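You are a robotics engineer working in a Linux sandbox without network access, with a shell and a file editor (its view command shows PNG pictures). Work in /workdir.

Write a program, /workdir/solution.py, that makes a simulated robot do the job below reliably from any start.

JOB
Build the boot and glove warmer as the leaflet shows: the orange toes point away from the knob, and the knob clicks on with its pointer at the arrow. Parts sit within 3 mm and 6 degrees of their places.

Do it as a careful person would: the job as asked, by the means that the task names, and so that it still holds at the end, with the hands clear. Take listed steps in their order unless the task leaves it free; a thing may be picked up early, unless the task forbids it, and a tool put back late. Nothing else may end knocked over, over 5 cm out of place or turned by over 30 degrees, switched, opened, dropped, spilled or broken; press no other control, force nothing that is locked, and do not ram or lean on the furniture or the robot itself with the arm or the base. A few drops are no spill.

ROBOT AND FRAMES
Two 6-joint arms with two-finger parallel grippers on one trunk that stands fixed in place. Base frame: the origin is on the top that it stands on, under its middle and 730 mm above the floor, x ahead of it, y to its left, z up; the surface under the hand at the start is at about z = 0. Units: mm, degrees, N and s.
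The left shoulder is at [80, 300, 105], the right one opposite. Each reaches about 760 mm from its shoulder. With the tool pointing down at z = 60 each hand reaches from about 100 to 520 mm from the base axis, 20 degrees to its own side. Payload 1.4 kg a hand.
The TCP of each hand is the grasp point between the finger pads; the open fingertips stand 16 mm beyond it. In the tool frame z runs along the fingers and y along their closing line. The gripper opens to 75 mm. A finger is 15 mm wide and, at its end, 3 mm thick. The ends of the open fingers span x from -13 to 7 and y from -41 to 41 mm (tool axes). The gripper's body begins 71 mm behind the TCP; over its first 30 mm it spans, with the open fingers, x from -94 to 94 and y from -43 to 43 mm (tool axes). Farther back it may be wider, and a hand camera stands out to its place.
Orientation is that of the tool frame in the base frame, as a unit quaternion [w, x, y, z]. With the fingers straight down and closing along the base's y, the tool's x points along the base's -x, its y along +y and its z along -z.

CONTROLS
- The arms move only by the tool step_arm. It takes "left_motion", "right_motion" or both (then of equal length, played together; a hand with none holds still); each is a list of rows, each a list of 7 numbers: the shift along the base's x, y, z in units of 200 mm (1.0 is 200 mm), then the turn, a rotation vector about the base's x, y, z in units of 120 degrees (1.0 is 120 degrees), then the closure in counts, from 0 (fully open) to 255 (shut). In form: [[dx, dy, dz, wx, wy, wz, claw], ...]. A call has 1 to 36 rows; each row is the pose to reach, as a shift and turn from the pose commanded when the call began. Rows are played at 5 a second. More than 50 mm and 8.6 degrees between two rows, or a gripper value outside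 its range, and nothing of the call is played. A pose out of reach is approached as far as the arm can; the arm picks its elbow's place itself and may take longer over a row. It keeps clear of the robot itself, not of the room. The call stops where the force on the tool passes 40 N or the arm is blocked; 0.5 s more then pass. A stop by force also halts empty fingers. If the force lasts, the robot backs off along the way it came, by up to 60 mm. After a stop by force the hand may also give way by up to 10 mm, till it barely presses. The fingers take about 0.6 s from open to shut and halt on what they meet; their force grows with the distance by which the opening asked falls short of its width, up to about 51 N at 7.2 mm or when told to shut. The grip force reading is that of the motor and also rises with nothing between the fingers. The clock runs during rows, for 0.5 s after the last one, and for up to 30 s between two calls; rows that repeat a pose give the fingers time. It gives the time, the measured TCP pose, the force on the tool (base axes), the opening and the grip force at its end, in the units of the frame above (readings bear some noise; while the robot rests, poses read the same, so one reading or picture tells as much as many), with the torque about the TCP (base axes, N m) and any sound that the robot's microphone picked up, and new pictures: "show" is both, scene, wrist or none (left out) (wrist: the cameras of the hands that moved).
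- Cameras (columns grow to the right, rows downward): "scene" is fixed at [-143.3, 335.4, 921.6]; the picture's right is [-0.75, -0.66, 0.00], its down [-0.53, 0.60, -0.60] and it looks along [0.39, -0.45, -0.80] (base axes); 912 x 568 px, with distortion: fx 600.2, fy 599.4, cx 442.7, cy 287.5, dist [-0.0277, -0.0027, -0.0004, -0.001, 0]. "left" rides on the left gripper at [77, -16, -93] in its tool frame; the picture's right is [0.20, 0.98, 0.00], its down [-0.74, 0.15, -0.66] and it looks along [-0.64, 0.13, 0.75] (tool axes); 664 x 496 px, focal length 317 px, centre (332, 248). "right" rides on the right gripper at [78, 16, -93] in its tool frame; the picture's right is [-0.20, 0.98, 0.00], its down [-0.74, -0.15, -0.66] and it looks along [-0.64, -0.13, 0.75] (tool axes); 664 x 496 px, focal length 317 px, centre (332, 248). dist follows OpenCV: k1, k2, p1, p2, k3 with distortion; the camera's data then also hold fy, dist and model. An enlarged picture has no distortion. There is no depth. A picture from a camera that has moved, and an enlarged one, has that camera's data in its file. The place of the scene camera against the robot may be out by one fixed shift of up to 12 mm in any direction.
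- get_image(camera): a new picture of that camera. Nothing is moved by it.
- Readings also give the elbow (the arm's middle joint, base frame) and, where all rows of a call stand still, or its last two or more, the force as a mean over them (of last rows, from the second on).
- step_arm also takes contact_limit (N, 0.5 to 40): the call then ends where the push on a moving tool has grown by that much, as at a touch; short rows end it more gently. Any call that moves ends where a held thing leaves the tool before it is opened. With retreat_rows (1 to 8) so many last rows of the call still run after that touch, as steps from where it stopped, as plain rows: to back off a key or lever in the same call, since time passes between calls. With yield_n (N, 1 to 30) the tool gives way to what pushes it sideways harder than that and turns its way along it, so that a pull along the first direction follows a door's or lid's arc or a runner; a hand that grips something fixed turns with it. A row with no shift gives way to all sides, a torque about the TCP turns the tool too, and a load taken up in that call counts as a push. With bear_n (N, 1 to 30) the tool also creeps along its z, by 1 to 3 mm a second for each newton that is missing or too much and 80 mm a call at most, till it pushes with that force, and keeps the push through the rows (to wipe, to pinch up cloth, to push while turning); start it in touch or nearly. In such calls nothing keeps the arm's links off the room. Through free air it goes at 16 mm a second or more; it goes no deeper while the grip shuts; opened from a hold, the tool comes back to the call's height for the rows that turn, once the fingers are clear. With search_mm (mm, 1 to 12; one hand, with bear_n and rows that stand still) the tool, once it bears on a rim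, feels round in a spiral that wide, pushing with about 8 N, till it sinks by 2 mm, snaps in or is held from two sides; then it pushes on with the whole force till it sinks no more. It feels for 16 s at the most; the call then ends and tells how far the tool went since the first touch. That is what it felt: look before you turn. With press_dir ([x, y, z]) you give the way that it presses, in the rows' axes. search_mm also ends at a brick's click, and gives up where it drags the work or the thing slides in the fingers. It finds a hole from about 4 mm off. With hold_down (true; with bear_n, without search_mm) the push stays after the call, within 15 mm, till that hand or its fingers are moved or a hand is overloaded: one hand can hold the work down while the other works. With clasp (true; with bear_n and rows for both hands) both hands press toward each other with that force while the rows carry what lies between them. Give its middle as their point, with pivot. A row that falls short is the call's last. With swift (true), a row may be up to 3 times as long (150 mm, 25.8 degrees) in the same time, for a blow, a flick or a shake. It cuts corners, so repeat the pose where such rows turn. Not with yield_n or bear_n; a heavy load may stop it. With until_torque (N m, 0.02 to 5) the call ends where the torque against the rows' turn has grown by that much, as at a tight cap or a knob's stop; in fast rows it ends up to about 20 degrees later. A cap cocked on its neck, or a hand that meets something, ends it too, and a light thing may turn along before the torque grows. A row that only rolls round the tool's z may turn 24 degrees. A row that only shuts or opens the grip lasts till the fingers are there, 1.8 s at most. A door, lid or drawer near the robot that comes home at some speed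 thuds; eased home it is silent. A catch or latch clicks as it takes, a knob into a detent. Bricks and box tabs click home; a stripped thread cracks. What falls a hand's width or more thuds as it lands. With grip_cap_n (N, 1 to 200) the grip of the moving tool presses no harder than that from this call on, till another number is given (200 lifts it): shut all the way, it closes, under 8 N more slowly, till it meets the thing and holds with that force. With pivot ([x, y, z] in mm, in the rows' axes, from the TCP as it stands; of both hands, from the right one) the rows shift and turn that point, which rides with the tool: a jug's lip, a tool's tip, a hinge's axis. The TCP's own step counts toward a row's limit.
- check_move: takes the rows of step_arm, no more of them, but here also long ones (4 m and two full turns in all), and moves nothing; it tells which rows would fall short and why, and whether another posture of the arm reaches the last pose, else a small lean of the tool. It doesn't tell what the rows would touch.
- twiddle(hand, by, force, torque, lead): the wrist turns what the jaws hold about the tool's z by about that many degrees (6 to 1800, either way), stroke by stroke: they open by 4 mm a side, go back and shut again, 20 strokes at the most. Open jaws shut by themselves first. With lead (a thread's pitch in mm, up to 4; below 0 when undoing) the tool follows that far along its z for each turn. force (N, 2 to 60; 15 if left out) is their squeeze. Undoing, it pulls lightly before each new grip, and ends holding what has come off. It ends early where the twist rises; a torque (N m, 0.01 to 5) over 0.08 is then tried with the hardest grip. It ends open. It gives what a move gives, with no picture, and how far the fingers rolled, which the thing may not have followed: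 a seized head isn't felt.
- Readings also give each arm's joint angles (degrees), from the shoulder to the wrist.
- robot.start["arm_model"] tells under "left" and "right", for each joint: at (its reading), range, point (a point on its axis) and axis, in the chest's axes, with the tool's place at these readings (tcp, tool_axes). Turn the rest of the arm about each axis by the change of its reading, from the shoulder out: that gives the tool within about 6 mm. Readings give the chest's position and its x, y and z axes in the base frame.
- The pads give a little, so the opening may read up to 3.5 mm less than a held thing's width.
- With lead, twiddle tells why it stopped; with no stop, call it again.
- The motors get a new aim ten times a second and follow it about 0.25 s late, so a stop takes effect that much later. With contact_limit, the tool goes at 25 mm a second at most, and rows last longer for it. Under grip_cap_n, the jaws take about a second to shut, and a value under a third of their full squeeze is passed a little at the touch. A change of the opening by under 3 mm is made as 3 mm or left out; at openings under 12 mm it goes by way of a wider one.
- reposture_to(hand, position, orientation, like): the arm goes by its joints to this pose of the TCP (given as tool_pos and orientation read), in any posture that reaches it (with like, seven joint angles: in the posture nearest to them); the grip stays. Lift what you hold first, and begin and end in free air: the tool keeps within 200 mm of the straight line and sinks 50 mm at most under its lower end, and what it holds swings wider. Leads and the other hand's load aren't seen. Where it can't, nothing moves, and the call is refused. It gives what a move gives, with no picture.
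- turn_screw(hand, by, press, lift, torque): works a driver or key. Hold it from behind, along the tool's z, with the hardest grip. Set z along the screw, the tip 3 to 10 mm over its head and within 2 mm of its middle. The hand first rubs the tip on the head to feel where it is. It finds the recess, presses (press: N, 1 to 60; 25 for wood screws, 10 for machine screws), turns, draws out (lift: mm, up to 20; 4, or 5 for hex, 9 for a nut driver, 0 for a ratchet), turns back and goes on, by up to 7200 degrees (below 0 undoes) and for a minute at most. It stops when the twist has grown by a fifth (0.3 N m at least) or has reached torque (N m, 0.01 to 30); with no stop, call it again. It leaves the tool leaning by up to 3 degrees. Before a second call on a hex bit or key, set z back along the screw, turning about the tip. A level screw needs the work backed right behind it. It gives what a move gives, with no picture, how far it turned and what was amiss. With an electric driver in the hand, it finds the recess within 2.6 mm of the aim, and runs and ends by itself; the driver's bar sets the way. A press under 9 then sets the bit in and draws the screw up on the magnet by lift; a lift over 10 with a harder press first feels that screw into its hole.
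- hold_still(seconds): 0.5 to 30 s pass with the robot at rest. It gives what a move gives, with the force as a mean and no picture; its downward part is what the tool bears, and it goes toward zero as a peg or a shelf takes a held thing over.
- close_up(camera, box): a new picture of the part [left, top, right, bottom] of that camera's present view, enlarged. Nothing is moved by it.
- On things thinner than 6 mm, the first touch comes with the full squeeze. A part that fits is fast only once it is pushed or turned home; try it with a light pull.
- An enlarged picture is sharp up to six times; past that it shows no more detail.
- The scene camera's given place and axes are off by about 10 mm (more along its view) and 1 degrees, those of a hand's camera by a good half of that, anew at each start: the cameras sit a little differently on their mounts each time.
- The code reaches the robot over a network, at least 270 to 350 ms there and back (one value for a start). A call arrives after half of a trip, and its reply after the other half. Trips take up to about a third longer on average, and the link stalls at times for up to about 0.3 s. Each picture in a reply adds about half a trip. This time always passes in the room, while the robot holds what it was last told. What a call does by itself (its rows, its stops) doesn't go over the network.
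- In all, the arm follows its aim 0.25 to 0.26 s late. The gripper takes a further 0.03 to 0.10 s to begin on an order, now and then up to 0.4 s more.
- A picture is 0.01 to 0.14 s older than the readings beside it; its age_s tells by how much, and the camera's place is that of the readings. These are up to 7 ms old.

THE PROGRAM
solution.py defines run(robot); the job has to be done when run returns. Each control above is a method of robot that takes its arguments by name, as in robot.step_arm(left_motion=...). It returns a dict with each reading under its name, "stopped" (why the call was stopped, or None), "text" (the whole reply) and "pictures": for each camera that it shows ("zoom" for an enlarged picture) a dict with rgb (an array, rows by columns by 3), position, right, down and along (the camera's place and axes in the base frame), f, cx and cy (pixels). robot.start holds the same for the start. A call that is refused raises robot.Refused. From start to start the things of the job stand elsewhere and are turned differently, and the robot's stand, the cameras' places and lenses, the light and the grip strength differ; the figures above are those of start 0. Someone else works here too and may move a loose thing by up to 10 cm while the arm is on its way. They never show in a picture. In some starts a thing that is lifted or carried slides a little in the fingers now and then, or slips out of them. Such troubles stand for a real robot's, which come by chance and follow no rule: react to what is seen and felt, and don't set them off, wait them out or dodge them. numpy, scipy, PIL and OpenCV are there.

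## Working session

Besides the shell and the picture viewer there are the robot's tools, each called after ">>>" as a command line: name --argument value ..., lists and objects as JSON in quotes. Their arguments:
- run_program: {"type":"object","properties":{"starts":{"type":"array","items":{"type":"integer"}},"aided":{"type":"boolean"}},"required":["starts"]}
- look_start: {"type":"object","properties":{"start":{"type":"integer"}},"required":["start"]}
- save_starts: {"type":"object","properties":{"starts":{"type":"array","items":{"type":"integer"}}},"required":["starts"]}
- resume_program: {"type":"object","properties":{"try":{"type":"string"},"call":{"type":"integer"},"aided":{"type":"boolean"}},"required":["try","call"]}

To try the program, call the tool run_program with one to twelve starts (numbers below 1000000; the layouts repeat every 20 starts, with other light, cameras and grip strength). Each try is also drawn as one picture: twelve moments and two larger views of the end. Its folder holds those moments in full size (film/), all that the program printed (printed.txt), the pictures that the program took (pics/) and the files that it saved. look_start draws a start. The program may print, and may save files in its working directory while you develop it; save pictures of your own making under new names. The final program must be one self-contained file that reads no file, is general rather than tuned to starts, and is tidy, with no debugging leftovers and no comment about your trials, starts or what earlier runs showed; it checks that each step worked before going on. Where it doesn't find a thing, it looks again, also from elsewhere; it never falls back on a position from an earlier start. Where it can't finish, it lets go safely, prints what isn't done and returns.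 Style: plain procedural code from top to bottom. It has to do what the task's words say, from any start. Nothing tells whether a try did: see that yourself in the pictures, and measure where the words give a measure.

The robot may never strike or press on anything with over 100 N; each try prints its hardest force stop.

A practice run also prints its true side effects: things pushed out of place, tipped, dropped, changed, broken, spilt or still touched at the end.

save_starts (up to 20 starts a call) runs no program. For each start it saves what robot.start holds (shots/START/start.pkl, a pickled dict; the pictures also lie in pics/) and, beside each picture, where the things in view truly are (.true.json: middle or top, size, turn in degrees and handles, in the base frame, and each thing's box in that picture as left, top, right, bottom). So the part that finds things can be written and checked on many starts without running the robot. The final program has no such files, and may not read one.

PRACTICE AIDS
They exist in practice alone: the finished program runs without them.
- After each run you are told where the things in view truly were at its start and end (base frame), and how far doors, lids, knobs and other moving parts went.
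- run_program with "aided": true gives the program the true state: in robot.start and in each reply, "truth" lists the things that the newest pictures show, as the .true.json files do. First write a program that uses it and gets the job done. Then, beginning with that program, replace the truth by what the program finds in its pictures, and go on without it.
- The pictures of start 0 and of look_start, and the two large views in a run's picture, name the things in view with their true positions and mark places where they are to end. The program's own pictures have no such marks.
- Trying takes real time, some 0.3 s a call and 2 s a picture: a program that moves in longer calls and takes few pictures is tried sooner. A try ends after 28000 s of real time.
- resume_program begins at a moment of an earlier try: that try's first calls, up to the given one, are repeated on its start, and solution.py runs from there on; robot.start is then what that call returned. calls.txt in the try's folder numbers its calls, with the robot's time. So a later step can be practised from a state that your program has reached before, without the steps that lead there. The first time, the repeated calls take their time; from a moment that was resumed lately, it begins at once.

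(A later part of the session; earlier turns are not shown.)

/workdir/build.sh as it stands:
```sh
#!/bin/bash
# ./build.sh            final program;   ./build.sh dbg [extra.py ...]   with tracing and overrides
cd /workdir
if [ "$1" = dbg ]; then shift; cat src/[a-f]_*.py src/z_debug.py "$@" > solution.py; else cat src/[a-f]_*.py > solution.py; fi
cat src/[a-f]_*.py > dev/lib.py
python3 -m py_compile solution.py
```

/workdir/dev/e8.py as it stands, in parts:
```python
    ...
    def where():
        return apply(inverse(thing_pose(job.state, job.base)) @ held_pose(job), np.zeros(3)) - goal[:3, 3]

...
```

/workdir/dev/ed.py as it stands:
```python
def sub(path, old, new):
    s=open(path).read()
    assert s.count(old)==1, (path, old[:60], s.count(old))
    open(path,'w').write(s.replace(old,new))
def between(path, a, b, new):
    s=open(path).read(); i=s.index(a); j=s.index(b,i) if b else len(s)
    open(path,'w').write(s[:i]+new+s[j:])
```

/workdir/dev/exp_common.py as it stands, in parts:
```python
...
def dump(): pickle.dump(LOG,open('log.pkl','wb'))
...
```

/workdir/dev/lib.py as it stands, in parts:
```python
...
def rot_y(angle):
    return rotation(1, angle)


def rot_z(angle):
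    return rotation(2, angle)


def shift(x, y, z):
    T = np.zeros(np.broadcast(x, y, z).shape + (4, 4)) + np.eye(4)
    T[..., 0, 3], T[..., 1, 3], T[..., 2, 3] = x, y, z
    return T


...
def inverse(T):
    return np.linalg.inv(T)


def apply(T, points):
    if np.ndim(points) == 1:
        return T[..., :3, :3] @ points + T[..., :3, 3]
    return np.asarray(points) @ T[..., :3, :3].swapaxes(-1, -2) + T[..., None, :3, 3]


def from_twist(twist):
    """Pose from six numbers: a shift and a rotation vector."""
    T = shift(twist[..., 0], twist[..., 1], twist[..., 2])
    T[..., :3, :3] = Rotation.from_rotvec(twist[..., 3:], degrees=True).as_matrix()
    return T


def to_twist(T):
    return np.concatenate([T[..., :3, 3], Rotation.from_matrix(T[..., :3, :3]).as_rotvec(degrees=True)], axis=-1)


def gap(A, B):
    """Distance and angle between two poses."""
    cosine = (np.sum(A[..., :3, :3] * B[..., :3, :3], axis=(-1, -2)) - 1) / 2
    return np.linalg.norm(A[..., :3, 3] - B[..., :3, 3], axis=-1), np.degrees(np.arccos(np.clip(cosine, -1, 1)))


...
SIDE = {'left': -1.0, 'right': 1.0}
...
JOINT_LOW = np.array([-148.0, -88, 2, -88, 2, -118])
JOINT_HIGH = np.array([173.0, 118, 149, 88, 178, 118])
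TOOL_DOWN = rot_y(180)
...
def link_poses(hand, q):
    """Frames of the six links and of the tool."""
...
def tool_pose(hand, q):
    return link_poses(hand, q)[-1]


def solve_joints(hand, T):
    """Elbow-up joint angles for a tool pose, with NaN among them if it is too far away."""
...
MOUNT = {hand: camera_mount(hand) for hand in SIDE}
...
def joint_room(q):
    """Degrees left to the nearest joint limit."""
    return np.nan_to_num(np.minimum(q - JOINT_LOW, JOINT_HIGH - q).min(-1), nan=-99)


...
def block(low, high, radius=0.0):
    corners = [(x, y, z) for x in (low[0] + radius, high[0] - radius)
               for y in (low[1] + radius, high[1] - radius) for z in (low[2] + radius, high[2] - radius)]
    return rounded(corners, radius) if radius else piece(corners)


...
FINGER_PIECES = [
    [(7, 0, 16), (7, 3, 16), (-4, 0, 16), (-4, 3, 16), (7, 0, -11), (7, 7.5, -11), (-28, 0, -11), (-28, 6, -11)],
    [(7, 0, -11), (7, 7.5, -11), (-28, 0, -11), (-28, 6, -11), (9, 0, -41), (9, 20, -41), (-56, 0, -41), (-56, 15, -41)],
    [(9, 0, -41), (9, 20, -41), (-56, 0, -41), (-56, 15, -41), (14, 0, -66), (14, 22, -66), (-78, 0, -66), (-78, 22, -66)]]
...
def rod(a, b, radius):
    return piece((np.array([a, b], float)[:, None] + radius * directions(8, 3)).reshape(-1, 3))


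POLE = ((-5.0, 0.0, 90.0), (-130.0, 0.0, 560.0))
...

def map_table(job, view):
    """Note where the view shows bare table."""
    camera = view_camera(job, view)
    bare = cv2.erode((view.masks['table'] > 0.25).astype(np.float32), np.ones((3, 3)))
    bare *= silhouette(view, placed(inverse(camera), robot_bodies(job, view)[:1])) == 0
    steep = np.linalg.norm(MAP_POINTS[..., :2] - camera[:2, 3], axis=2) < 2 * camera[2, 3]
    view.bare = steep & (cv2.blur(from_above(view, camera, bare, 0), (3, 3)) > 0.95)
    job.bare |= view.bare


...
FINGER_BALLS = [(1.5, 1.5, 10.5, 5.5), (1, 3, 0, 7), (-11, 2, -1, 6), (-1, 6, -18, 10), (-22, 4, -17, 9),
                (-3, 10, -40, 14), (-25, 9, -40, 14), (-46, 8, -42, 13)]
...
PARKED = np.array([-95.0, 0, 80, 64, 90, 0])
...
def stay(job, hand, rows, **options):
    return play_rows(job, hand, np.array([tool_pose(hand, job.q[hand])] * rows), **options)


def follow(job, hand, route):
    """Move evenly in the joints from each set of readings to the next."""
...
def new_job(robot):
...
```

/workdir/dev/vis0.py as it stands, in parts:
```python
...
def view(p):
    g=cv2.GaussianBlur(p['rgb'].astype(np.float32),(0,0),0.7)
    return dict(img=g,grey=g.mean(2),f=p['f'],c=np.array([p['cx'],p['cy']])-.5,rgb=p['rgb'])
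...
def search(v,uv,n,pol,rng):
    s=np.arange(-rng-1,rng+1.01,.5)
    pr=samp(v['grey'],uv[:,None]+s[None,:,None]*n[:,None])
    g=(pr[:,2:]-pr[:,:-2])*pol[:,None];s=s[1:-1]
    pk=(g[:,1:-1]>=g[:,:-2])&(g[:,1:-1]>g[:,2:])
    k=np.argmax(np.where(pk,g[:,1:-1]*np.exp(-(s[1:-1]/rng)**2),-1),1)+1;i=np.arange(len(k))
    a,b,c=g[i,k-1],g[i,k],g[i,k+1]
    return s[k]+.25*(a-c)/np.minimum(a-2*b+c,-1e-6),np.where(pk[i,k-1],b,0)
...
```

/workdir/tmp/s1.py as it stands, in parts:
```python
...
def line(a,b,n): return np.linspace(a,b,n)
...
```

```bash
cd /workdir && ls runs/011_start49/film runs/011_start52/film | head -40; python3 -c "
import pickle
d=pickle.load(open('shots/12/start.pkl','rb'));import pprint
print(d['arm_model']['right'])" | cut -c1-1500
```

```text
runs/011_start49/film:
00_0s.png
01_42s.png
02_100s.png
03_145s.png
04_204s.png
05_288s.png
06_356s.png
07_489s.png
08_670s.png
09_877s.png
10_975s.png
11_1116s.png

runs/011_start52/film:
00_0s.png
01_21s.png
02_33s.png
03_55s.png
04_105s.png
05_128s.png
06_148s.png
07_175s.png
08_207s.png
09_247s.png
10_283s.png
11_324s.png
{'at': [0.39, 26.4, 0.0, 73.49, 81.86, 89.77, 0.42], 'range': [[-148.0, 173.0], [-88.0, 118.0], [0.0, 0.0], [2.0, 175.0], [-88.0, 88.0], [2.0, 178.0], [-118.0, 118.0]], 'point': [[60.0, -300.0, -40.9], [80.0, -299.8, 0.0], [80.0, -299.8, 0.0], [197.4, -299.0, 236.5], [449.0, -297.3, 253.5], [486.2, -297.1, 178.4], [445.7, -297.2, 144.3]], 'axis': [[0.0, 0.0, 1.0], [-0.0068, 1.0, 0.0], [0.0, 0.0, 0.0], [-0.0068, 1.0, 0.0], [-0.0068, 1.0, 0.0], [-0.9995, -0.0068, 0.0306], [-0.0307, 0.0038, -0.9995]], 'slides': [False, False, False, False, False, False, False], 'tcp': [397.7, -296.7, 14.7], 'tool_axes': [[-0.9995, 0.0005, 0.0307], [0.0006, 1.0, 0.0038], [-0.0307, 0.0038, -0.9995]]}
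```

```bash
cd /workdir && python3 - <<'EOF'
import cv2,numpy as np
a=[cv2.imread(f) for f in ['runs/011_start52/film/10_283s.png','runs/011_start49/film/10_975s.png']]
print([x.shape for x in a])
cv2.imwrite('tmp/b.png',np.vstack(a))
EOF
grep -n "^PICK c\|^TROUBLE\|^CHOOSE" runs/011_start52/trace.txt | head -12 | cut -c1-150; python3 - <<'EOF'
import pickle
L=pickle.load(open('/workdir/runs/005_start1/chk.pkl','rb'))
import collections,re
C=collections.Counter(re.sub(r'[\d.]+','N',t)[:330] for Q,t in L)
for k,v in C.most_common(8): print(v,repr(k))
EOF
```

```text
[(400, 640, 3), (400, 640, 3)]
125:CHOOSE_PICK c78 boot nozzle
127:PICK c78 boot nozzle right at [ 406.8 -113.9  166.2] tilt 18
148:CHOOSE_GOAL c89 
170:CHOOSE_PICK c100 knob
172:PICK c100 knob right at [ 131.3 -376.1   65.5] tilt -6
184:TROUBLE c109 the right arm was held up on its way
185:CHOOSE_PICK c109 filter
187:PICK c109 filter right at [ 95.2 -75.2  94.7] tilt 0
207:CHOOSE_GOAL c119 
239:CHOOSE_PICK c136 knob
240:TROUBLE c136 no hand can take a knob
241:CHOOSE_PICK c136 knob
348 'every row is in reach'
40 "right hand would fall short: row N, N, N, N, N, N, N, N, N, N, N, N, N, N, N, N, N, N, N, N, N, N, N, N, N, N (row N: the arm would meet the robot's body; short by N mm and N degrees; another posture of the arm reaches the last pose)"
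40 "right hand would fall short: row N, N, N, N, N, N, N, N, N, N, N, N, N, N, N, N, N, N, N, N, N, N, N, N, N (row N: the arm would meet the robot's body; short by N mm and N degrees; no clear posture reaches the last pose from here)"
19 "right hand would fall short: row N, N, N, N, N, N, N, N, N, N, N, N, N, N, N, N, N, N, N, N, N, N, N, N, N (row N: the arm would meet the robot's body; short by N mm and N degrees; another posture of the arm reaches the last pose)"
16 "right hand would fall short: row N, N, N, N, N, N, N, N, N, N, N, N, N, N, N, N, N, N, N, N, N, N, N, N, N, N (row N: the arm would meet the robot's body; short by N mm and N degrees; no clear posture reaches the last pose from here)"
13 "right hand would fall short: row N, N, N, N, N, N, N, N, N, N, N, N, N, N, N, N, N, N, N, N, N, N, N, N, N, N (row N: the arm would meet the robot's body; short by N mm and N degrees; no clear posture reaches the last pose from here; it does with the tool turned by [N, -N, -N] degrees about the base axes)"
8 "right hand would fall short: row N, N, N, N, N, N, N, N, N, N, N, N, N, N, N, N, N, N, N, N, N, N, N, N, N (row N: the arm would meet the robot's body; short by N mm and N degrees; no clear posture reaches the last pose from here; it does with the tool turned by [N, N, N] degrees about the base axes)"
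8 "right hand would fall short: row N, N, N, N, N, N, N, N, N, N, N, N, N, N, N, N, N, N, N, N, N, N, N, N, N (row N: the arm would meet the robot's body; short by N mm and N degrees; no clear posture reaches the last pose from here; it does with the tool turned by [N, -N, -N] degrees about the base axes)"
```

View /workdir/tmp/b.png

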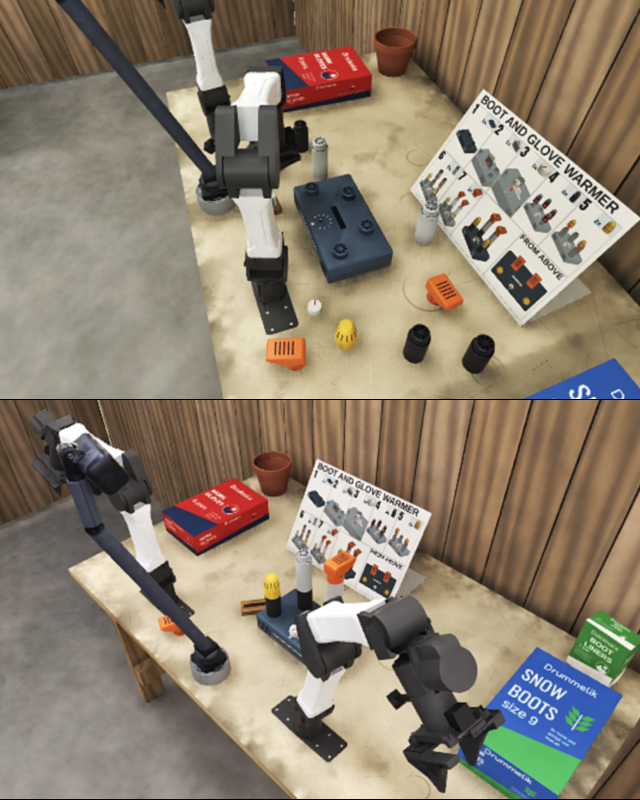

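```bash
cd /workdir && python3 - <<'EOF'
import sys;sys.path.insert(0,'dev')
from ed import *
sub('src/d_detect.py',"""    map_table(job, view)
    return seen""","""    map_table(job, view)
    view.masks, view.slopes = None, {}
    return seen""")
EOF
cat > dev/e9.py <<'EOF'

import pickle,time
def run(robot):
    job=new_job(robot);rng=np.random.default_rng(int(abs(robot.start['right_tool_pos'][0]*977+robot.start['left_tool_pos'][1]*131+robot.start['right_ft_force'][0]*1e4)))
    for hand in SIDE:
        x, y, _ = tool_pose(hand, job.q[hand])[:3, 3]
        raised = shift(x, y, 200) @ rot_z(SIDE[hand] * job.q[hand][0]) @ rot_y(-22) @ TOOL_DOWN
        follow(job, hand, [solve_joints(hand, raised)])
        follow(job, hand, [PARKED if hand=='left' else np.array([0,0,85,60,90,0.])])
    h='right';out=[];t0=time.time()
    for opening in (75,52,64,10):
        job.opening[h]=opening;stay(job,h,5)
        q0=job.q[h];now=tool_pose(h,q0);n=0
        while n<(200 if opening!=10 else 60):
            mode=rng.choice(3,p=[.6,.3,.1])
            cx,cy=[(60,-300),(60,300),(0,0)][mode]
            a=rng.uniform(-180,180);r=rng.uniform(50,190)
            T=shift(cx+r*np.cos(np.radians(a)),cy+r*np.sin(np.radians(a)),rng.uniform(10,45))@rot_z(rng.uniform(0,360))@rot_y(rng.uniform(-65,65))@TOOL_DOWN
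            up=rng.uniform(70,130);out_r=rng.choice([0,0,60])
            top=shift(out_r*np.cos(np.radians(a)),out_r*np.sin(np.radians(a)),up)@T
            P=top@from_twist(np.linspace(0,1,13)[:,None]*to_twist(inverse(top)@T))
            Q=solve_joints(h,P)
            if np.isnan(Q).any() or (Q<JOINT_LOW+1).any() or (Q>JOINT_HIGH+(-1,-1,24,-1,-1,-1)).any(): continue
            qm=q0.copy();qm[0]=Q[0][0]
            far=solve_joints(h,shift(60*np.cos(np.radians(Q[0][0])),60*np.sin(np.radians(Q[0][0])),30)@top)
            if mode or np.isnan(far).any() or joint_room(far)<0: far=(qm+3*Q[0])/4
            Q=np.vstack([np.linspace(q0,qm,6)[1:],np.linspace(qm,far,11)[1:],np.linspace(far,Q[0],9)[1:],Q[1:]])
            P=tool_pose(h,Q)
            rows=np.c_[(P[:,:3,3]-now[:3,3])/200,Rotation.from_matrix(P[:,:3,:3]@now[:3,:3].T).as_rotvec(degrees=True)/120,np.full(len(P),round(255*(1-opening/75)))].tolist()
            try: c=robot.check_move(right_motion=rows)
            except robot.Refused as e: continue
            out.append((Q,c['text'],opening,mode,job.q['left']));n+=1
            if time.time()-t0>900: break
        pickle.dump(out,open('chk.pkl','wb'))
    print(len(out),sum('short' in o[1] for o in out),time.time()-t0)
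EOF
./build.sh; cat dev/lib.py dev/e9.py > solution.py; python3 -m py_compile solution.py
```

```text
(no output)
```

>>> run_program --starts '[2,4,7,10]' --aided true

```text
start 2: the program ran to its end; ended at 235 s after 668 calls; force stops 0; side effects: none; picture: runs/012_start2/film.png
truly, at the start (base frame, mm): short tube middle [404.0, 294.0, 44.0], turned 81.0 degrees; short tube middle [217.0, 679.0, 44.0], turned -66.0 degrees; short tube middle [411.0, -25.0, 44.0], turned -18.0 degrees; short tube middle [149.0, 16.0, 44.0], turned 116.0 degrees; long tube middle [403.0, 390.0, 59.0], turned 35.0 degrees; boot nozzle middle [245.0, 513.0, 28.0], turned 69.0 degrees; glove nozzle middle [137.0, 764.0, 32.0], turned 75.0 degrees; long tube middle [294.0, 54.0, 59.0], turned 125.0 degrees; boot nozzle middle [313.0, -113.0, 28.0], turned 89.0 degrees; glove nozzle middle [399.0, 142.0, 32.0], turned 47.0 degrees; air filter middle [82.0, 436.0, 36.0], turned 11.0 degrees; timer knob middle [175.0, 99.0, 9.0], turned 175.0 degrees; warmer base middle [255.0, 300.0, 39.0], turned -90.0 degrees; leaflet middle [587.0, 265.0, 133.0], turned -81.0 degrees; snow boot box middle [401.0, -295.0, 60.0], turned -88.0 degrees
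truly, at the end (base frame, mm): short tube middle [404.0, 294.0, 44.0], turned 81.0 degrees; short tube middle [217.0, 679.0, 44.0], turned -66.0 degrees; short tube middle [411.0, -25.0, 44.0], turned -18.0 degrees; short tube middle [149.0, 16.0, 44.0], turned 116.0 degrees; long tube middle [403.0, 390.0, 59.0], turned 35.0 degrees; boot nozzle middle [245.0, 513.0, 28.0], turned 69.0 degrees; glove nozzle middle [137.0, 764.0, 32.0], turned 75.0 degrees; boot nozzle middle [313.0, -113.0, 28.0], turned 89.0 degrees; glove nozzle middle [399.0, 142.0, 32.0], turned 47.0 degrees; timer knob middle [175.0, 99.0, 9.0], turned 175.0 degrees; snow boot box middle [401.0, -295.0, 60.0], turned -88.0 degrees; boot liner box middle [700.0, -300.0, 80.0], turned -99.0 degrees
660 474 318.5356504917145

start 4: the program ran to its end; ended at 253 s after 668 calls; force stops 0; side effects: none; picture: runs/012_start4/film.png
truly, at the start (base frame, mm): short tube middle [354.0, 310.0, 44.0], turned -138.0 degrees; short tube middle [91.0, 48.0, 44.0], turned 92.0 degrees; short tube middle [296.0, -140.0, 44.0], turned 43.0 degrees; short tube middle [80.0, -147.0, 44.0], turned -71.0 degrees; long tube middle [418.0, 174.0, 59.0], turned -75.0 degrees; boot nozzle middle [152.0, 416.0, 28.0], turned 159.0 degrees; glove nozzle middle [31.0, 153.0, 32.0], turned -118.0 degrees; long tube middle [156.0, -326.0, 59.0], turned 166.0 degrees; boot nozzle middle [421.0, -141.0, 28.0], turned 57.0 degrees; glove nozzle middle [195.0, -227.0, 32.0], turned -124.0 degrees; air filter middle [205.0, 241.0, 36.0], turned 27.0 degrees; timer knob middle [458.0, 62.0, 9.0], turned 145.0 degrees; filter rest middle [205.0, 241.0, 9.0], turned 27.0 degrees; snow boot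 box middle [400.0, -545.0, 60.0], turned -88.0 degrees; leaflet middle [628.0, 127.0, 133.0], turned -90.0 degrees; warmer base middle [255.0, 50.0, 39.0], turned -90.0 degrees
truly, at the end (base frame, mm): short tube middle [354.0, 310.0, 44.0], turned -138.0 degrees; short tube middle [91.0, 48.0, 44.0], turned 92.0 degrees; short tube middle [296.0, -140.0, 44.0], turned 43.0 degrees; short tube middle [80.0, -147.0, 44.0], turned -71.0 degrees; long tube middle [418.0, 174.0, 59.0], turned -75.0 degrees; boot nozzle middle [152.0, 416.0, 28.0], turned 159.0 degrees; glove nozzle middle [31.0, 153.0, 32.0], turned -118.0 degrees; long tube middle [156.0, -326.0, 59.0], turned 166.0 degrees; glove nozzle middle [195.0, -227.0, 32.0], turned -124.0 degrees; air filter middle [205.0, 241.0, 36.0], turned 27.0 degrees; timer knob middle [458.0, 62.0, 9.0], turned 145.0 degrees; snow boot box middle [400.0, -545.0, 60.0], turned -88.0 degrees; boot liner box middle [700.0, -550.0, 80.0], turned -99.0 degrees; work glove box middle [400.0, 645.0, 40.0], turned -92.0 degrees; warmer base middle [255.0, 50.0, 39.0], turned -90.0 degrees
660 464 328.5896828174591

start 7: the program ran to its end; ended at 277 s after 668 calls; force stops 0; side effects: none; picture: runs/012_start7/film.png
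truly, at the start (base frame, mm): short tube middle [401.0, 366.0, 44.0], turned -60.0 degrees; short tube middle [54.0, 148.0, 44.0], turned -10.0 degrees; short tube middle [330.0, -141.0, 44.0], turned 152.0 degrees; short tube middle [208.0, -102.0, 44.0], turned 124.0 degrees; long tube middle [268.0, 629.0, 59.0], turned 82.0 degrees; boot nozzle middle [191.0, 511.0, 28.0], turned 97.0 degrees; glove nozzle middle [43.0, 473.0, 32.0], turned -108.0 degrees; long tube middle [219.0, 18.0, 59.0], turned 65.0 degrees; boot nozzle middle [194.0, -228.0, 28.0], turned 7.0 degrees; glove nozzle middle [296.0, -71.0, 32.0], turned -84.0 degrees; air filter middle [260.0, 369.0, 36.0], turned -1.0 degrees; timer knob middle [368.0, 25.0, 9.0], turned 128.0 degrees; filter rest middle [260.0, 369.0, 9.0], turned -1.0 degrees; snow boot box middle [337.0, -402.0, 60.0], turned -95.0 degrees; warmer base middle [205.0, 200.0, 39.0], turned -90.0 degrees; leaflet middle [513.0, 76.0, 133.0], turned -93.0 degrees
truly, at the end (base frame, mm): short tube middle [401.0, 366.0, 44.0], turned -60.0 degrees; short tube middle [54.0, 148.0, 44.0], turned -10.0 degrees; short tube middle [330.0, -141.0, 44.0], turned 152.0 degrees; short tube middle [208.0, -102.0, 44.0], turned 124.0 degrees; long tube middle [268.0, 629.0, 59.0], turned 82.0 degrees; boot nozzle middle [191.0, 511.0, 28.0], turned 97.0 degrees; glove nozzle middle [43.0, 473.0, 32.0], turned -108.0 degrees; long tube middle [219.0, 18.0, 59.0], turned 65.0 degrees; boot nozzle middle [194.0, -228.0, 28.0], turned 7.0 degrees; glove nozzle middle [296.0, -71.0, 32.0], turned -84.0 degrees; air filter middle [260.0, 369.0, 36.0], turned -1.0 degrees; timer knob middle [368.0, 25.0, 9.0], turned 128.0 degrees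; snow boot box middle [337.0, -402.0, 60.0], turned -95.0 degrees; boot liner box middle [650.0, -400.0, 80.0], turned -99.0 degrees; work glove box middle [350.0, 795.0, 40.0], turned -92.0 degrees; leaflet middle [513.0, 76.0, 133.0], turned -93.0 degrees
660 500 348.9626748561859

start 10: the program ran to its end; ended at 222 s after 668 calls; force stops 0; side effects: none; picture: runs/012_start10/film.png
truly, at the start (base frame, mm): short tube middle [400.0, 58.0, 44.0], turned 134.0 degrees; short tube middle [386.0, 409.0, 44.0], turned 121.0 degrees; short tube middle [199.0, -28.0, 44.0], turned 46.0 degrees; short tube middle [116.0, 90.0, 44.0], turned 145.0 degrees; long tube middle [131.0, 544.0, 59.0], turned -71.0 degrees; boot nozzle middle [325.0, 598.0, 28.0], turned -103.0 degrees; glove nozzle middle [259.0, 528.0, 32.0], turned 166.0 degrees; long tube middle [300.0, -190.0, 59.0], turned -103.0 degrees; boot nozzle middle [159.0, -207.0, 28.0], turned -105.0 degrees; glove nozzle middle [466.0, -38.0, 32.0], turned -172.0 degrees; air filter middle [224.0, 392.0, 36.0], turned -33.0 degrees; timer knob middle [355.0, -55.0, 9.0], turned 152.0 degrees; snow boot box middle [402.0, -401.0, 60.0], turned -87.0 degrees; warmer base middle [255.0, 200.0, 39.0], turned -90.0 degrees; filter rest middle [224.0, 392.0, 9.0], turned -33.0 degrees; leaflet middle [631.0, 258.0, 133.0], turned -81.0 degrees
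truly, at the end (base frame, mm): short tube middle [400.0, 58.0, 44.0], turned 134.0 degrees; short tube middle [386.0, 409.0, 44.0], turned 121.0 degrees; short tube middle [199.0, -28.0, 44.0], turned 46.0 degrees; short tube middle [116.0, 90.0, 44.0], turned 145.0 degrees; long tube middle [131.0, 544.0, 59.0], turned -71.0 degrees; boot nozzle middle [325.0, 598.0, 28.0], turned -103.0 degrees; long tube middle [300.0, -190.0, 59.0], turned -103.0 degrees; boot nozzle middle [159.0, -207.0, 28.0], turned -105.0 degrees; glove nozzle middle [466.0, -38.0, 32.0], turned -172.0 degrees; air filter middle [224.0, 392.0, 36.0], turned -33.0 degrees; timer knob middle [355.0, -55.0, 9.0], turned 152.0 degrees; snow boot box middle [402.0, -401.0, 60.0], turned -87.0 degrees; boot liner box middle [700.0, -400.0, 80.0], turned -99.0 degrees; filter rest middle [224.0, 392.0, 9.0], turned -33.0 degrees; work glove box middle [400.0, 795.0, 40.0], turned -92.0 degrees
660 495 315.0166599750519
```

```bash
cd /workdir && cat > tmp/c1.py <<'EOF'
import sys;sys.path.insert(0,'dev')
from off import *
import glob,re,collections
def load():
    B=[];F=[]
    for f in sorted(glob.glob('runs/012*/chk.pkl')):
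        for Q,t,op,mode,ql in pickle.load(open(f,'rb')):
            m=re.search(r'\(row (\d+): (.*?); short by ([\d.]+) mm and ([\d.]+) deg',t)
            if not m:
                F+=[(q,op) for q in Q[22:]];continue
            k=int(m[1])-1;F+=[(q,op) for q in Q[22:k]]
            if k==0: continue
            A,Bp=tool_pose('right',Q[k-1]),tool_pose('right',Q[k]);d,a=gap(A,Bp)
            s=float(m[3])/d if d>a*3 else float(m[4])/a
            B.append(dict(q=Q[k]+(Q[k-1]-Q[k])*min(s,1),q0=Q[k-1],q1=Q[k],why=m[2],s=s,d=d,a=a,op=op,mode=mode,k=k,short=(float(m[3]),float(m[4])),t=t))
    return B,F
if __name__=='__main__':
    B,F=load();print(len(B),len(F))
    print(collections.Counter((b['why'],b['mode']) for b in B))
    print(np.histogram([b['s'] for b in B],np.arange(0,2.1,.1))[0]);print(collections.Counter(b['k'] for b in B))
    print([(b['short'],round(b['d'],1)) for b in B if b['k']>24][:30])
EOF
python3 tmp/c1.py
```

```text
1933 14476
Counter({("the arm would meet the robot's body", 0): 1307, ("the arm would meet the robot's body", 2): 343, ("the arm would meet the robot's body", 1): 164, ('joint 4 at its end (1 is at the shoulder)', 0): 53, ('the arm would meet the other arm', 1): 29, ('joint 6 at its end (1 is at the shoulder)', 0): 12, ('joint 1 at its end (1 is at the shoulder)', 0): 10, ('joint 4 at its end (1 is at the shoulder)', 1): 5, ('joint 1, 4 at its end (1 is at the shoulder)', 0): 4, ('joint 4, 6 at its end (1 is at the shoulder)', 0): 3, ("the arm can't take that pose from this posture", 1): 1, ('joint 6 at its end (1 is at the shoulder)', 2): 1, ('joint 4, 6 at its end (1 is at the shoulder)', 2): 1})
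[ 64  79  82 175 145 209 172 166 190 183 126 109  79  37  17   2   0   0   0   0]
Counter({4: 344, 3: 332, 29: 93, 28: 90, 26: 84, 30: 83, 22: 73, 27: 71, 31: 66, 33: 63, 32: 63, 21: 52, 25: 51, 23: 47, 34: 45, 20: 45, 24: 41, 14: 32, 2: 32, 19: 31, 18: 28, 12: 22, 13: 22, 11: 21, 10: 17, 5: 16, 16: 14, 9: 14, 17: 10, 8: 10, 15: 8, 6: 7, 7: 6})
[((11.0, 0.0), np.float64(10.8)), ((10.0, 0.0), np.float64(10.3)), ((9.0, 0.0), np.float64(8.3)), ((9.0, 0.0), np.float64(7.6)), ((6.0, 0.0), np.float64(7.8)), ((3.0, 0.0), np.float64(9.2)), ((6.0, 0.0), np.float64(10.3)), ((11.0, 0.0), np.float64(10.1)), ((6.0, 0.0), np.float64(9.6)), ((4.0, 0.0), np.float64(7.0)), ((8.0, 0.0), np.float64(6.1)), ((12.0, 0.0), np.float64(9.7)), ((8.0, 0.0), np.float64(6.1)), ((8.0, 0.0), np.float64(6.1)), ((12.0, 0.0), np.float64(10.4)), ((7.0, 0.0), np.float64(8.8)), ((9.0, 0.0), np.float64(7.2)), ((9.0, 0.0), np.float64(5.8)), ((3.0, 0.0), np.float64(6.3)), ((7.0, 0.0), np.float64(9.6)), ((8.0, 0.0), np.float64(9.5)), ((5.0, 0.0), np.float64(9.2)), ((12.0, 0.0), np.float64(10.4)), ((4.0, 0.0), np.float64(5.9)), ((5.0, 0.0), np.float64(9.0)), ((10.0, 0.0), np.float64(8.2)), ((3.0, 0.0), np.float64(6.7)), ((14.0, 0.0), np.float64(11.8)), ((4.0, 0.0), np.float64(6.2)), ((10.0, 0.0), np.float64(8.0))]
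```

```bash
cd /workdir && sed -i 's/min(s,1)/min(s,1.5)/' tmp/c1.py && cat > tmp/c2.py <<'EOF'
import sys;sys.path.insert(0,'tmp')
from c1 import *
from scipy.optimize import minimize
n=1500;i=np.arange(n)+.5;D=np.c_[np.sqrt(1-(1-2*i/n)**2)*np.cos(i*2.39996),np.sqrt(1-(1-2*i/n)**2)*np.sin(i*2.39996),1-2*i/n]
def cdist(A,B):
    s=(A@D.T).min(0)-(B@D.T).max(0);d=D[s.argmax()];best=s.max()
    for sc in (.06,.02,.006,.002):
        E=d+sc*D[::25];E/=np.linalg.norm(E,axis=1)[:,None];s=(A@E.T).min(0)-(B@E.T).max(0)
        if s.max()>best: best,d=s.max(),E[s.argmax()]
    return best,d
def cyl(r,z0,z1,x=0,y=0): 
    a=np.arange(24)*np.pi/12;return np.vstack([np.c_[x+r*np.cos(a),y+r*np.sin(a),0*a+z] for z in (z0,z1)])
def box(l,h): return block(l,h).points
def hand(op):
    P={}
    for i,c in enumerate(FINGER_PIECES):
        for s in (1,-1): P['f%d%s'%(i,'+-'[s<0])]=np.array([(x,s*(op/2+y),z) for x,y,z in c],float)
    P['rail']=box((-94,-57,-100),(10,57,-66));P['cam']=apply(MOUNT['right'],box((-10,-10,-20),(10,10,0)));P['motor']=cyl(30,-200,-100,-44)
    return P
def body(q,ql):
    f=link_poses('right',q);P={}
    for nme,y in (('own',-300),('oth',300)):
        P[nme+'plate']=box((24,y-100,0),(96,y+100,8));P[nme+'post']=cyl(36,0,65,60,y)
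    P['link1']=apply(f[0],cyl(36,-40,30,10));P['upper']=np.vstack([apply(f[1],cyl(30,0,264))])
    P['foot']=cyl(45,0,45);P['pole']=rod(*POLE,18).points
    return P
if __name__=='__main__':
  B,F=load();R=[]
  for b in B:
    if 'body' not in b['why'] or b['k']<8: continue
    T=tool_pose('right',b['q']);H={k:apply(T,v) for k,v in hand(b['op']).items()};Bd=body(b['q'],None);o=[]
    for k,v in H.items():
        for m,w in Bd.items():
            if np.linalg.norm(v.mean(0)-w.mean(0))<(400 if m in('pole','upper') else 220): o.append((cdist(v,w)[0],k.rstrip('+-'),m))
    b['near']=sorted(o)[:6];R.append(b)
  pickle.dump(R,open('tmp/c2.pkl','wb'))
  G=collections.defaultdict(list)
  for b in R:
    if b['near']: G[b['near'][0][1:]].append(b['near'][0][0])
  for k,v in sorted(G.items(),key=lambda kv:-len(kv[1])): print(k,len(v),np.percentile(v,[0,10,25,50,75,90,100]))
EOF
OMP_NUM_THREADS=1 python3 tmp/c2.py
```

```text
('rail', 'link1') 189 [-7.3  0.1  5.5 14.  20.4 29.4 67.1]
('cam', 'upper') 171 [ 0.8  3.   4.9  9.  14.9 18.1 48.3]
('cam', 'link1') 160 [-0.7  6.4  8.9 14.  20.1 27.6 34.6]
('f2', 'link1') 112 [-2.   5.5 10.8 16.3 21.9 29.2 42.7]
('rail', 'upper') 66 [ 4.5 12.2 17.  20.8 29.7 39.3 57.3]
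('f1', 'link1') 51 [ 4.8  9.8 11.3 13.2 15.6 18.1 19.8]
('f0', 'ownplate') 51 [13.  19.5 22.4 27.2 34.4 40.8 53.4]
('cam', 'pole') 46 [-10.7  -3.6  -1.    1.3   8.9  21.6  51.5]
('rail', 'pole') 40 [-24.5  -9.3  -5.6   3.4  15.9  40.6  66.2]
('f0', 'othplate') 31 [16.5 19.  32.6 45.2 50.7 51.6 52.6]
('f0', 'othpost') 27 [ 8.9 13.  18.8 31.1 39.8 48.1 50.9]
('f2', 'upper') 24 [14.2 18.9 21.5 23.7 28.4 41.3 52. ]
('f0', 'foot') 16 [ 2.8  4.5  7.  10.1 22.6 31.1 36.6]
('f0', 'pole') 16 [-1.6  1.6  3.4  6.9 15.2 17.4 55.6]
('f0', 'link1') 10 [ 9.3 14.9 16.3 20.2 22.8 28.6 38.1]
('f2', 'pole') 9 [-9.8 -3.3 -1.2  9.2 15.5 19.7 23.4]
('f1', 'upper') 8 [13.8 14.6 17.5 20.6 33.  36.3 38.3]
('rail', 'ownplate') 8 [-10.2  -1.9  11.6  24.4  36.3  39.9  46.3]
('cam', 'ownplate') 7 [-2.4  5.1 17.  33.4 34.9 41.5 49.9]
('f1', 'pole') 6 [-1.3 -0.5  0.7  4.  13.  16.  16.6]
('f1', 'ownplate') 6 [25.6 26.2 27.1 34.6 41.7 43.2 44.5]
('cam', 'foot') 5 [ 1.7  2.7  4.2 13.  14.1 17.8 20.2]
('f1', 'foot') 4 [ 8.4  9.   9.8 10.8 21.9 41.1 53.8]
('f1', 'othpost') 3 [ 9.5 10.7 12.4 15.3 29.4 37.9 43.6]
('f2', 'ownplate') 2 [11.7 13.6 16.3 21.  25.7 28.4 30.3]
('motor', 'link1') 2 [ 8.4  9.3 10.7 13.  15.3 16.7 17.7]
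('f0', 'upper') 2 [22.3 22.3 22.4 22.5 22.7 22.8 22.8]
('motor', 'pole') 2 [-0.6  3.8 10.5 21.6 32.7 39.3 43.8]
('f2', 'othpost') 1 [20.9 20.9 20.9 20.9 20.9 20.9 20.9]
('rail', 'foot') 1 [35.9 35.9 35.9 35.9 35.9 35.9 35.9]
('cam', 'othpost') 1 [18.9 18.9 18.9 18.9 18.9 18.9 18.9]
```

```bash
cd /workdir && cat > tmp/c3.py <<'EOF'
import sys;sys.path.insert(0,'tmp')
from c2 import *
R=pickle.load(open('tmp/c2.pkl','rb'));B,F=load()
# carve: mark fingertip points at free poses (blue) and at boundary poses (red), in the post frame; slices in x
im=np.full((3*260,2*640,3),255,'u1')
def put(P,c,r):
    for p in P:
        y0=300 if p[1]>0 else -300;x,y,z=p[0]-60,abs(p[1]-y0),p[2]
        if abs(x)<30 and y<200 and z<120: cv2.circle(im,(int(10+y*3),int(380-z*3)),r,c,-1)
        if 60<y<95 and abs(x)<100 and z<120: cv2.circle(im,(int(960+x*3),int(380-z*3)),r,c,-1)
        if z<45 and y<200 and abs(x)<60+0*y: cv2.circle(im,(int(10+y*3),int(590+x*3)),r,c,-1)
        if y<35 and abs(x)<100 and z<120: cv2.circle(im,(int(960+x*3),int(770-z*3)),r,c,-1)
def tips(q,op):
    return apply(tool_pose('right',q),np.array([(x,s*(op/2+1.5),z) for s in(1,-1) for x,z in ((6,15),(-4,15),(6,0),(-16,2),(-28,-11),(7,-15))]))
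for q,op in F: put(tips(q,op),(255,150,0),1)
for b in R:
    if b['near'] and b['near'][0][1]=='f0' and b['near'][0][2][3:] in('plate','post'): put(tips(b['q'],b['op']),(0,0,255),2)
for k in range(0,200,20): cv2.line(im,(10+k*3,380),(10+k*3,388),0)
for k in range(0,121,20):
    for y0,x0 in((380,0),(380,660),(770,660)): cv2.line(im,(x0,y0-k*3),(x0+12,y0-k*3),0)
for k in range(-100,101,20):
    for y0 in (380,770): cv2.line(im,(960+k*3,y0),(960+k*3,y0+(12 if k==0 else 6)),0)
for k in range(-60,61,20): cv2.line(im,(0,590+k*3),(12,590+k*3),0)
cv2.imwrite('tmp/b.png',im)
EOF
OMP_NUM_THREADS=1 python3 tmp/c3.py
```

```text
(no output)
```

View /workdir/tmp/b.png

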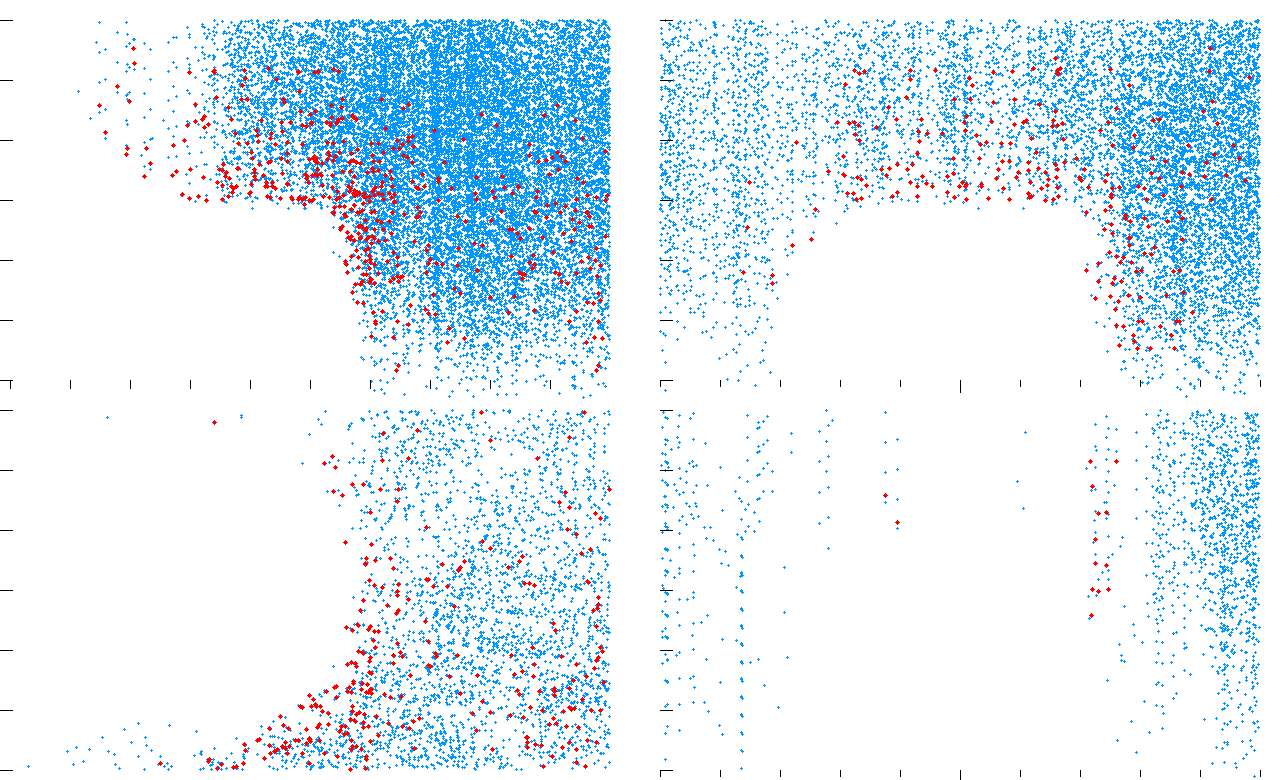

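```bash
cd /workdir && cat > tmp/c4.py <<'EOF'
import sys;sys.path.insert(0,'tmp')
from c1 import *
from scipy.optimize import least_squares
B,F=load()
# add old data (opening 75)
for Q,t in pickle.load(open('runs/005_start1/chk.pkl','rb')):
    Q=np.array(Q);m=re.search(r'\(row (\d+): (.*?); short by ([\d.]+) mm and ([\d.]+) deg',t)
    if not m: F+=[(q,75) for q in Q[18::2]];continue
    k=int(m[1])-1
    if k<9 or 'body' not in m[2]: continue
    d,a=gap(tool_pose('right',Q[k-1]),tool_pose('right',Q[k]));s=float(m[3])/d if d>a*3 else float(m[4])/a
    B.append(dict(q=Q[k]+(Q[k-1]-Q[k])*min(s,1.5),why=m[2],k=k,op=75,d=d,a=a,mode=0))
B=[b for b in B if 'body' in b['why'] and b['k']>=7]
Q=np.array([b['q'] for b in B]+[f[0] for f in F]);OP=np.array([b['op'] for b in B]+[f[1] for f in F],float);nb=len(B)
L=link_poses('right',Q)
def rbox(p,c,h,r):
    d=abs(p-c)-np.maximum(h,0);return np.linalg.norm(np.maximum(d,0),axis=-1)+np.minimum(d.max(-1),0)-r
def seg(p,a,b,r):
    t=np.clip((p-a)@(b-a)/((b-a)@(b-a)),0,1);return np.linalg.norm(p-a-t[...,None]*(b-a),axis=-1)-r
P0=dict(fing=np.array(FINGER_BALLS,float),body=np.array([(-2,38,-82,18),(-40,38,-82,18),(-78,38,-82,18),(-2,0,-82,18),(-78,0,-82,18),(-44,0,-115,36),(-44,0,-150,36)],float),
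  cam=np.array([(77,16,-93,20),(88,18,-103,14),(45,10,-102,12)],float),
  base=np.array([0,0,36,96,40,20.]),link1=np.array([10,0,-15,22,22,25,22.]),upper=np.array([0,0,130,10,10,130,30.]),sh=np.array([0,0,0,10,10,10,35.]),
  pole=np.array([-5,90,-130,560,24.]),foot=np.array([0,0,10,10,40,40.]))
keys=list(P0);x0=np.concatenate([P0[k].ravel() for k in keys])
def unpack(x):
    o={};i=0
    for k in keys: o[k]=x[i:i+P0[k].size].reshape(P0[k].shape);i+=P0[k].size
    return o
I0,I1=inverse(L[0]),inverse(L[1])
def gaps(x,idx):
    p=unpack(x);n=len(idx)
    fb=np.concatenate([np.stack([np.broadcast_to(p['fing'][:,0],(n,8)),s*(OP[idx,None]/2+p['fing'][:,1]),np.broadcast_to(p['fing'][:,2],(n,8))],-1) for s in(1,-1)],1)
    ob=np.vstack([p['body'],p['body'][:3]*(1,-1,1,1),p['cam']]);r=np.r_[p['fing'][:,3],p['fing'][:,3],ob[:,3]]
    c=np.concatenate([fb,np.broadcast_to(ob[:,:3],(n,len(ob),3))],1)
    ap=lambda T,c: c@T[:,:3,:3].swapaxes(1,2)+T[:,None,:3,3]
    w=ap(L[-1][idx],c);wa=np.concatenate([w[...,:1]-60,abs(w[...,1:2])-300,w[...,2:]],-1);b=p['base'];u=ap(I1[idx],w)
    g=[rbox(wa,np.array([b[0],0,b[1]]),b[2:5],b[5]),rbox(ap(I0[idx],w),p['link1'][:3],p['link1'][3:6],p['link1'][6]),rbox(u,p['upper'][:3],p['upper'][3:6],p['upper'][6]),rbox(u,p['sh'][:3],p['sh'][3:6],p['sh'][6]),
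       seg(w,np.array([p['pole'][0],0,p['pole'][1]]),np.array([p['pole'][2],0,p['pole'][3]]),p['pole'][4]),rbox(w,np.array([p['foot'][0],0,p['foot'][1]]),p['foot'][2:5],p['foot'][5])]
    return np.stack(g,-1)-r[:,None]
if __name__=='__main__':
  x=x0.copy();allidx=np.arange(len(Q))
  for it in range(3):
    g=gaps(x,allidx).min((1,2));idx=np.r_[np.arange(nb),nb+np.where(g[nb:]<3)[0][::2]]
    w=np.full(len(x),.25);w[:12]=1.5
    def res(x):
        g=gaps(x,idx).min((1,2));g[nb:]=np.minimum(g[nb:],0)*.7;return np.r_[g,w*(x-x0)]
    x=least_squares(res,x,loss='soft_l1',f_scale=2,max_nfev=8,diff_step=None,x_scale=3).x
    G=gaps(x,allidx);g=G.min((1,2));print(len(idx),'bnd',np.percentile(g[:nb],[1,5,25,50,75,95,99]),'free<0 %d <-3 %d'%((g[nb:]<0).sum(),(g[nb:]<-3).sum()),flush=True)
  for k,v in unpack(x).items(): print(k,v.tolist() and np.round(v).astype(int).tolist())
  pickle.dump(x,open('tmp/c4.pkl','wb'))
  wh=G[:nb].reshape(nb,-1).argmin(1);names='base link1 upper sh pole foot'.split()
  for j in range(6): print(names[j],(wh%6==j).sum(),np.percentile(g[:nb][wh%6==j],[5,25,50,75,95]) if (wh%6==j).any() else '')
  print(np.bincount(wh//6))
EOF
time OMP_NUM_THREADS=1 timeout 570 python3 tmp/c4.py
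```

```text
2180 bnd [-8.2 -4.5 -1.5  0.   1.6  5.2 11.5] free<0 475 <-3 140
1716 bnd [-6.8 -4.1 -1.5 -0.1  1.6  5.4 10.4] free<0 440 <-3 114
1695 bnd [-6.1 -3.8 -1.3 -0.   1.6  5.  10.9] free<0 445 <-3 103
fing [[3, 2, 13, 6], [4, 3, -2, 6], [-12, 1, 1, 7], [2, 8, -25, 8], [-31, 3, -27, 15], [0, 17, -54, 12], [-36, 13, -63, 16], [-79, 14, -58, 16]]
body [[6, 70, -76, -15], [-39, 39, -74, 2], [-101, 61, -69, -5], [-2, 2, -91, 24], [-115, 0, -67, 16], [-42, -4, -115, 37], [-44, -1, -152, 31]]
cam [[84, 26, -98, 7], [87, 18, -111, 16], [47, -20, -109, -30]]
base [0, 5, 28, 99, 45, 8]
link1 [9, 2, -15, 21, 16, 24, 16]
upper [-6, -6, 127, 4, 10, 133, 33]
sh [-6, 1, 16, 4, -1, 21, 46]
pole [4, 84, -171, 559, 20]
foot [-9, 11, 4, 0, 51, 46]
base 305 [-4.2 -1.4  0.3  2.9  7.1]
link1 2 [-1.4 -1.1 -0.7 -0.4 -0. ]
upper 93 [-3.9 -1.6  0.4  1.9  3.5]
sh 633 [-3.3 -1.2 -0.1  1.1  3.2]
pole 108 [-3.2 -1.4 -0.2  1.4 14.6]
foot 60 [-7.4 -1.4  0.3  3.3  6.5]
[109  33  15  32  28  72  19  82  78  17  11  30  19  48  19  56   5   1  23   6  10   2   3   3   1  14  83 382]
real	0m40.661s
user	0m39.564s
sys	0m0.353s
```

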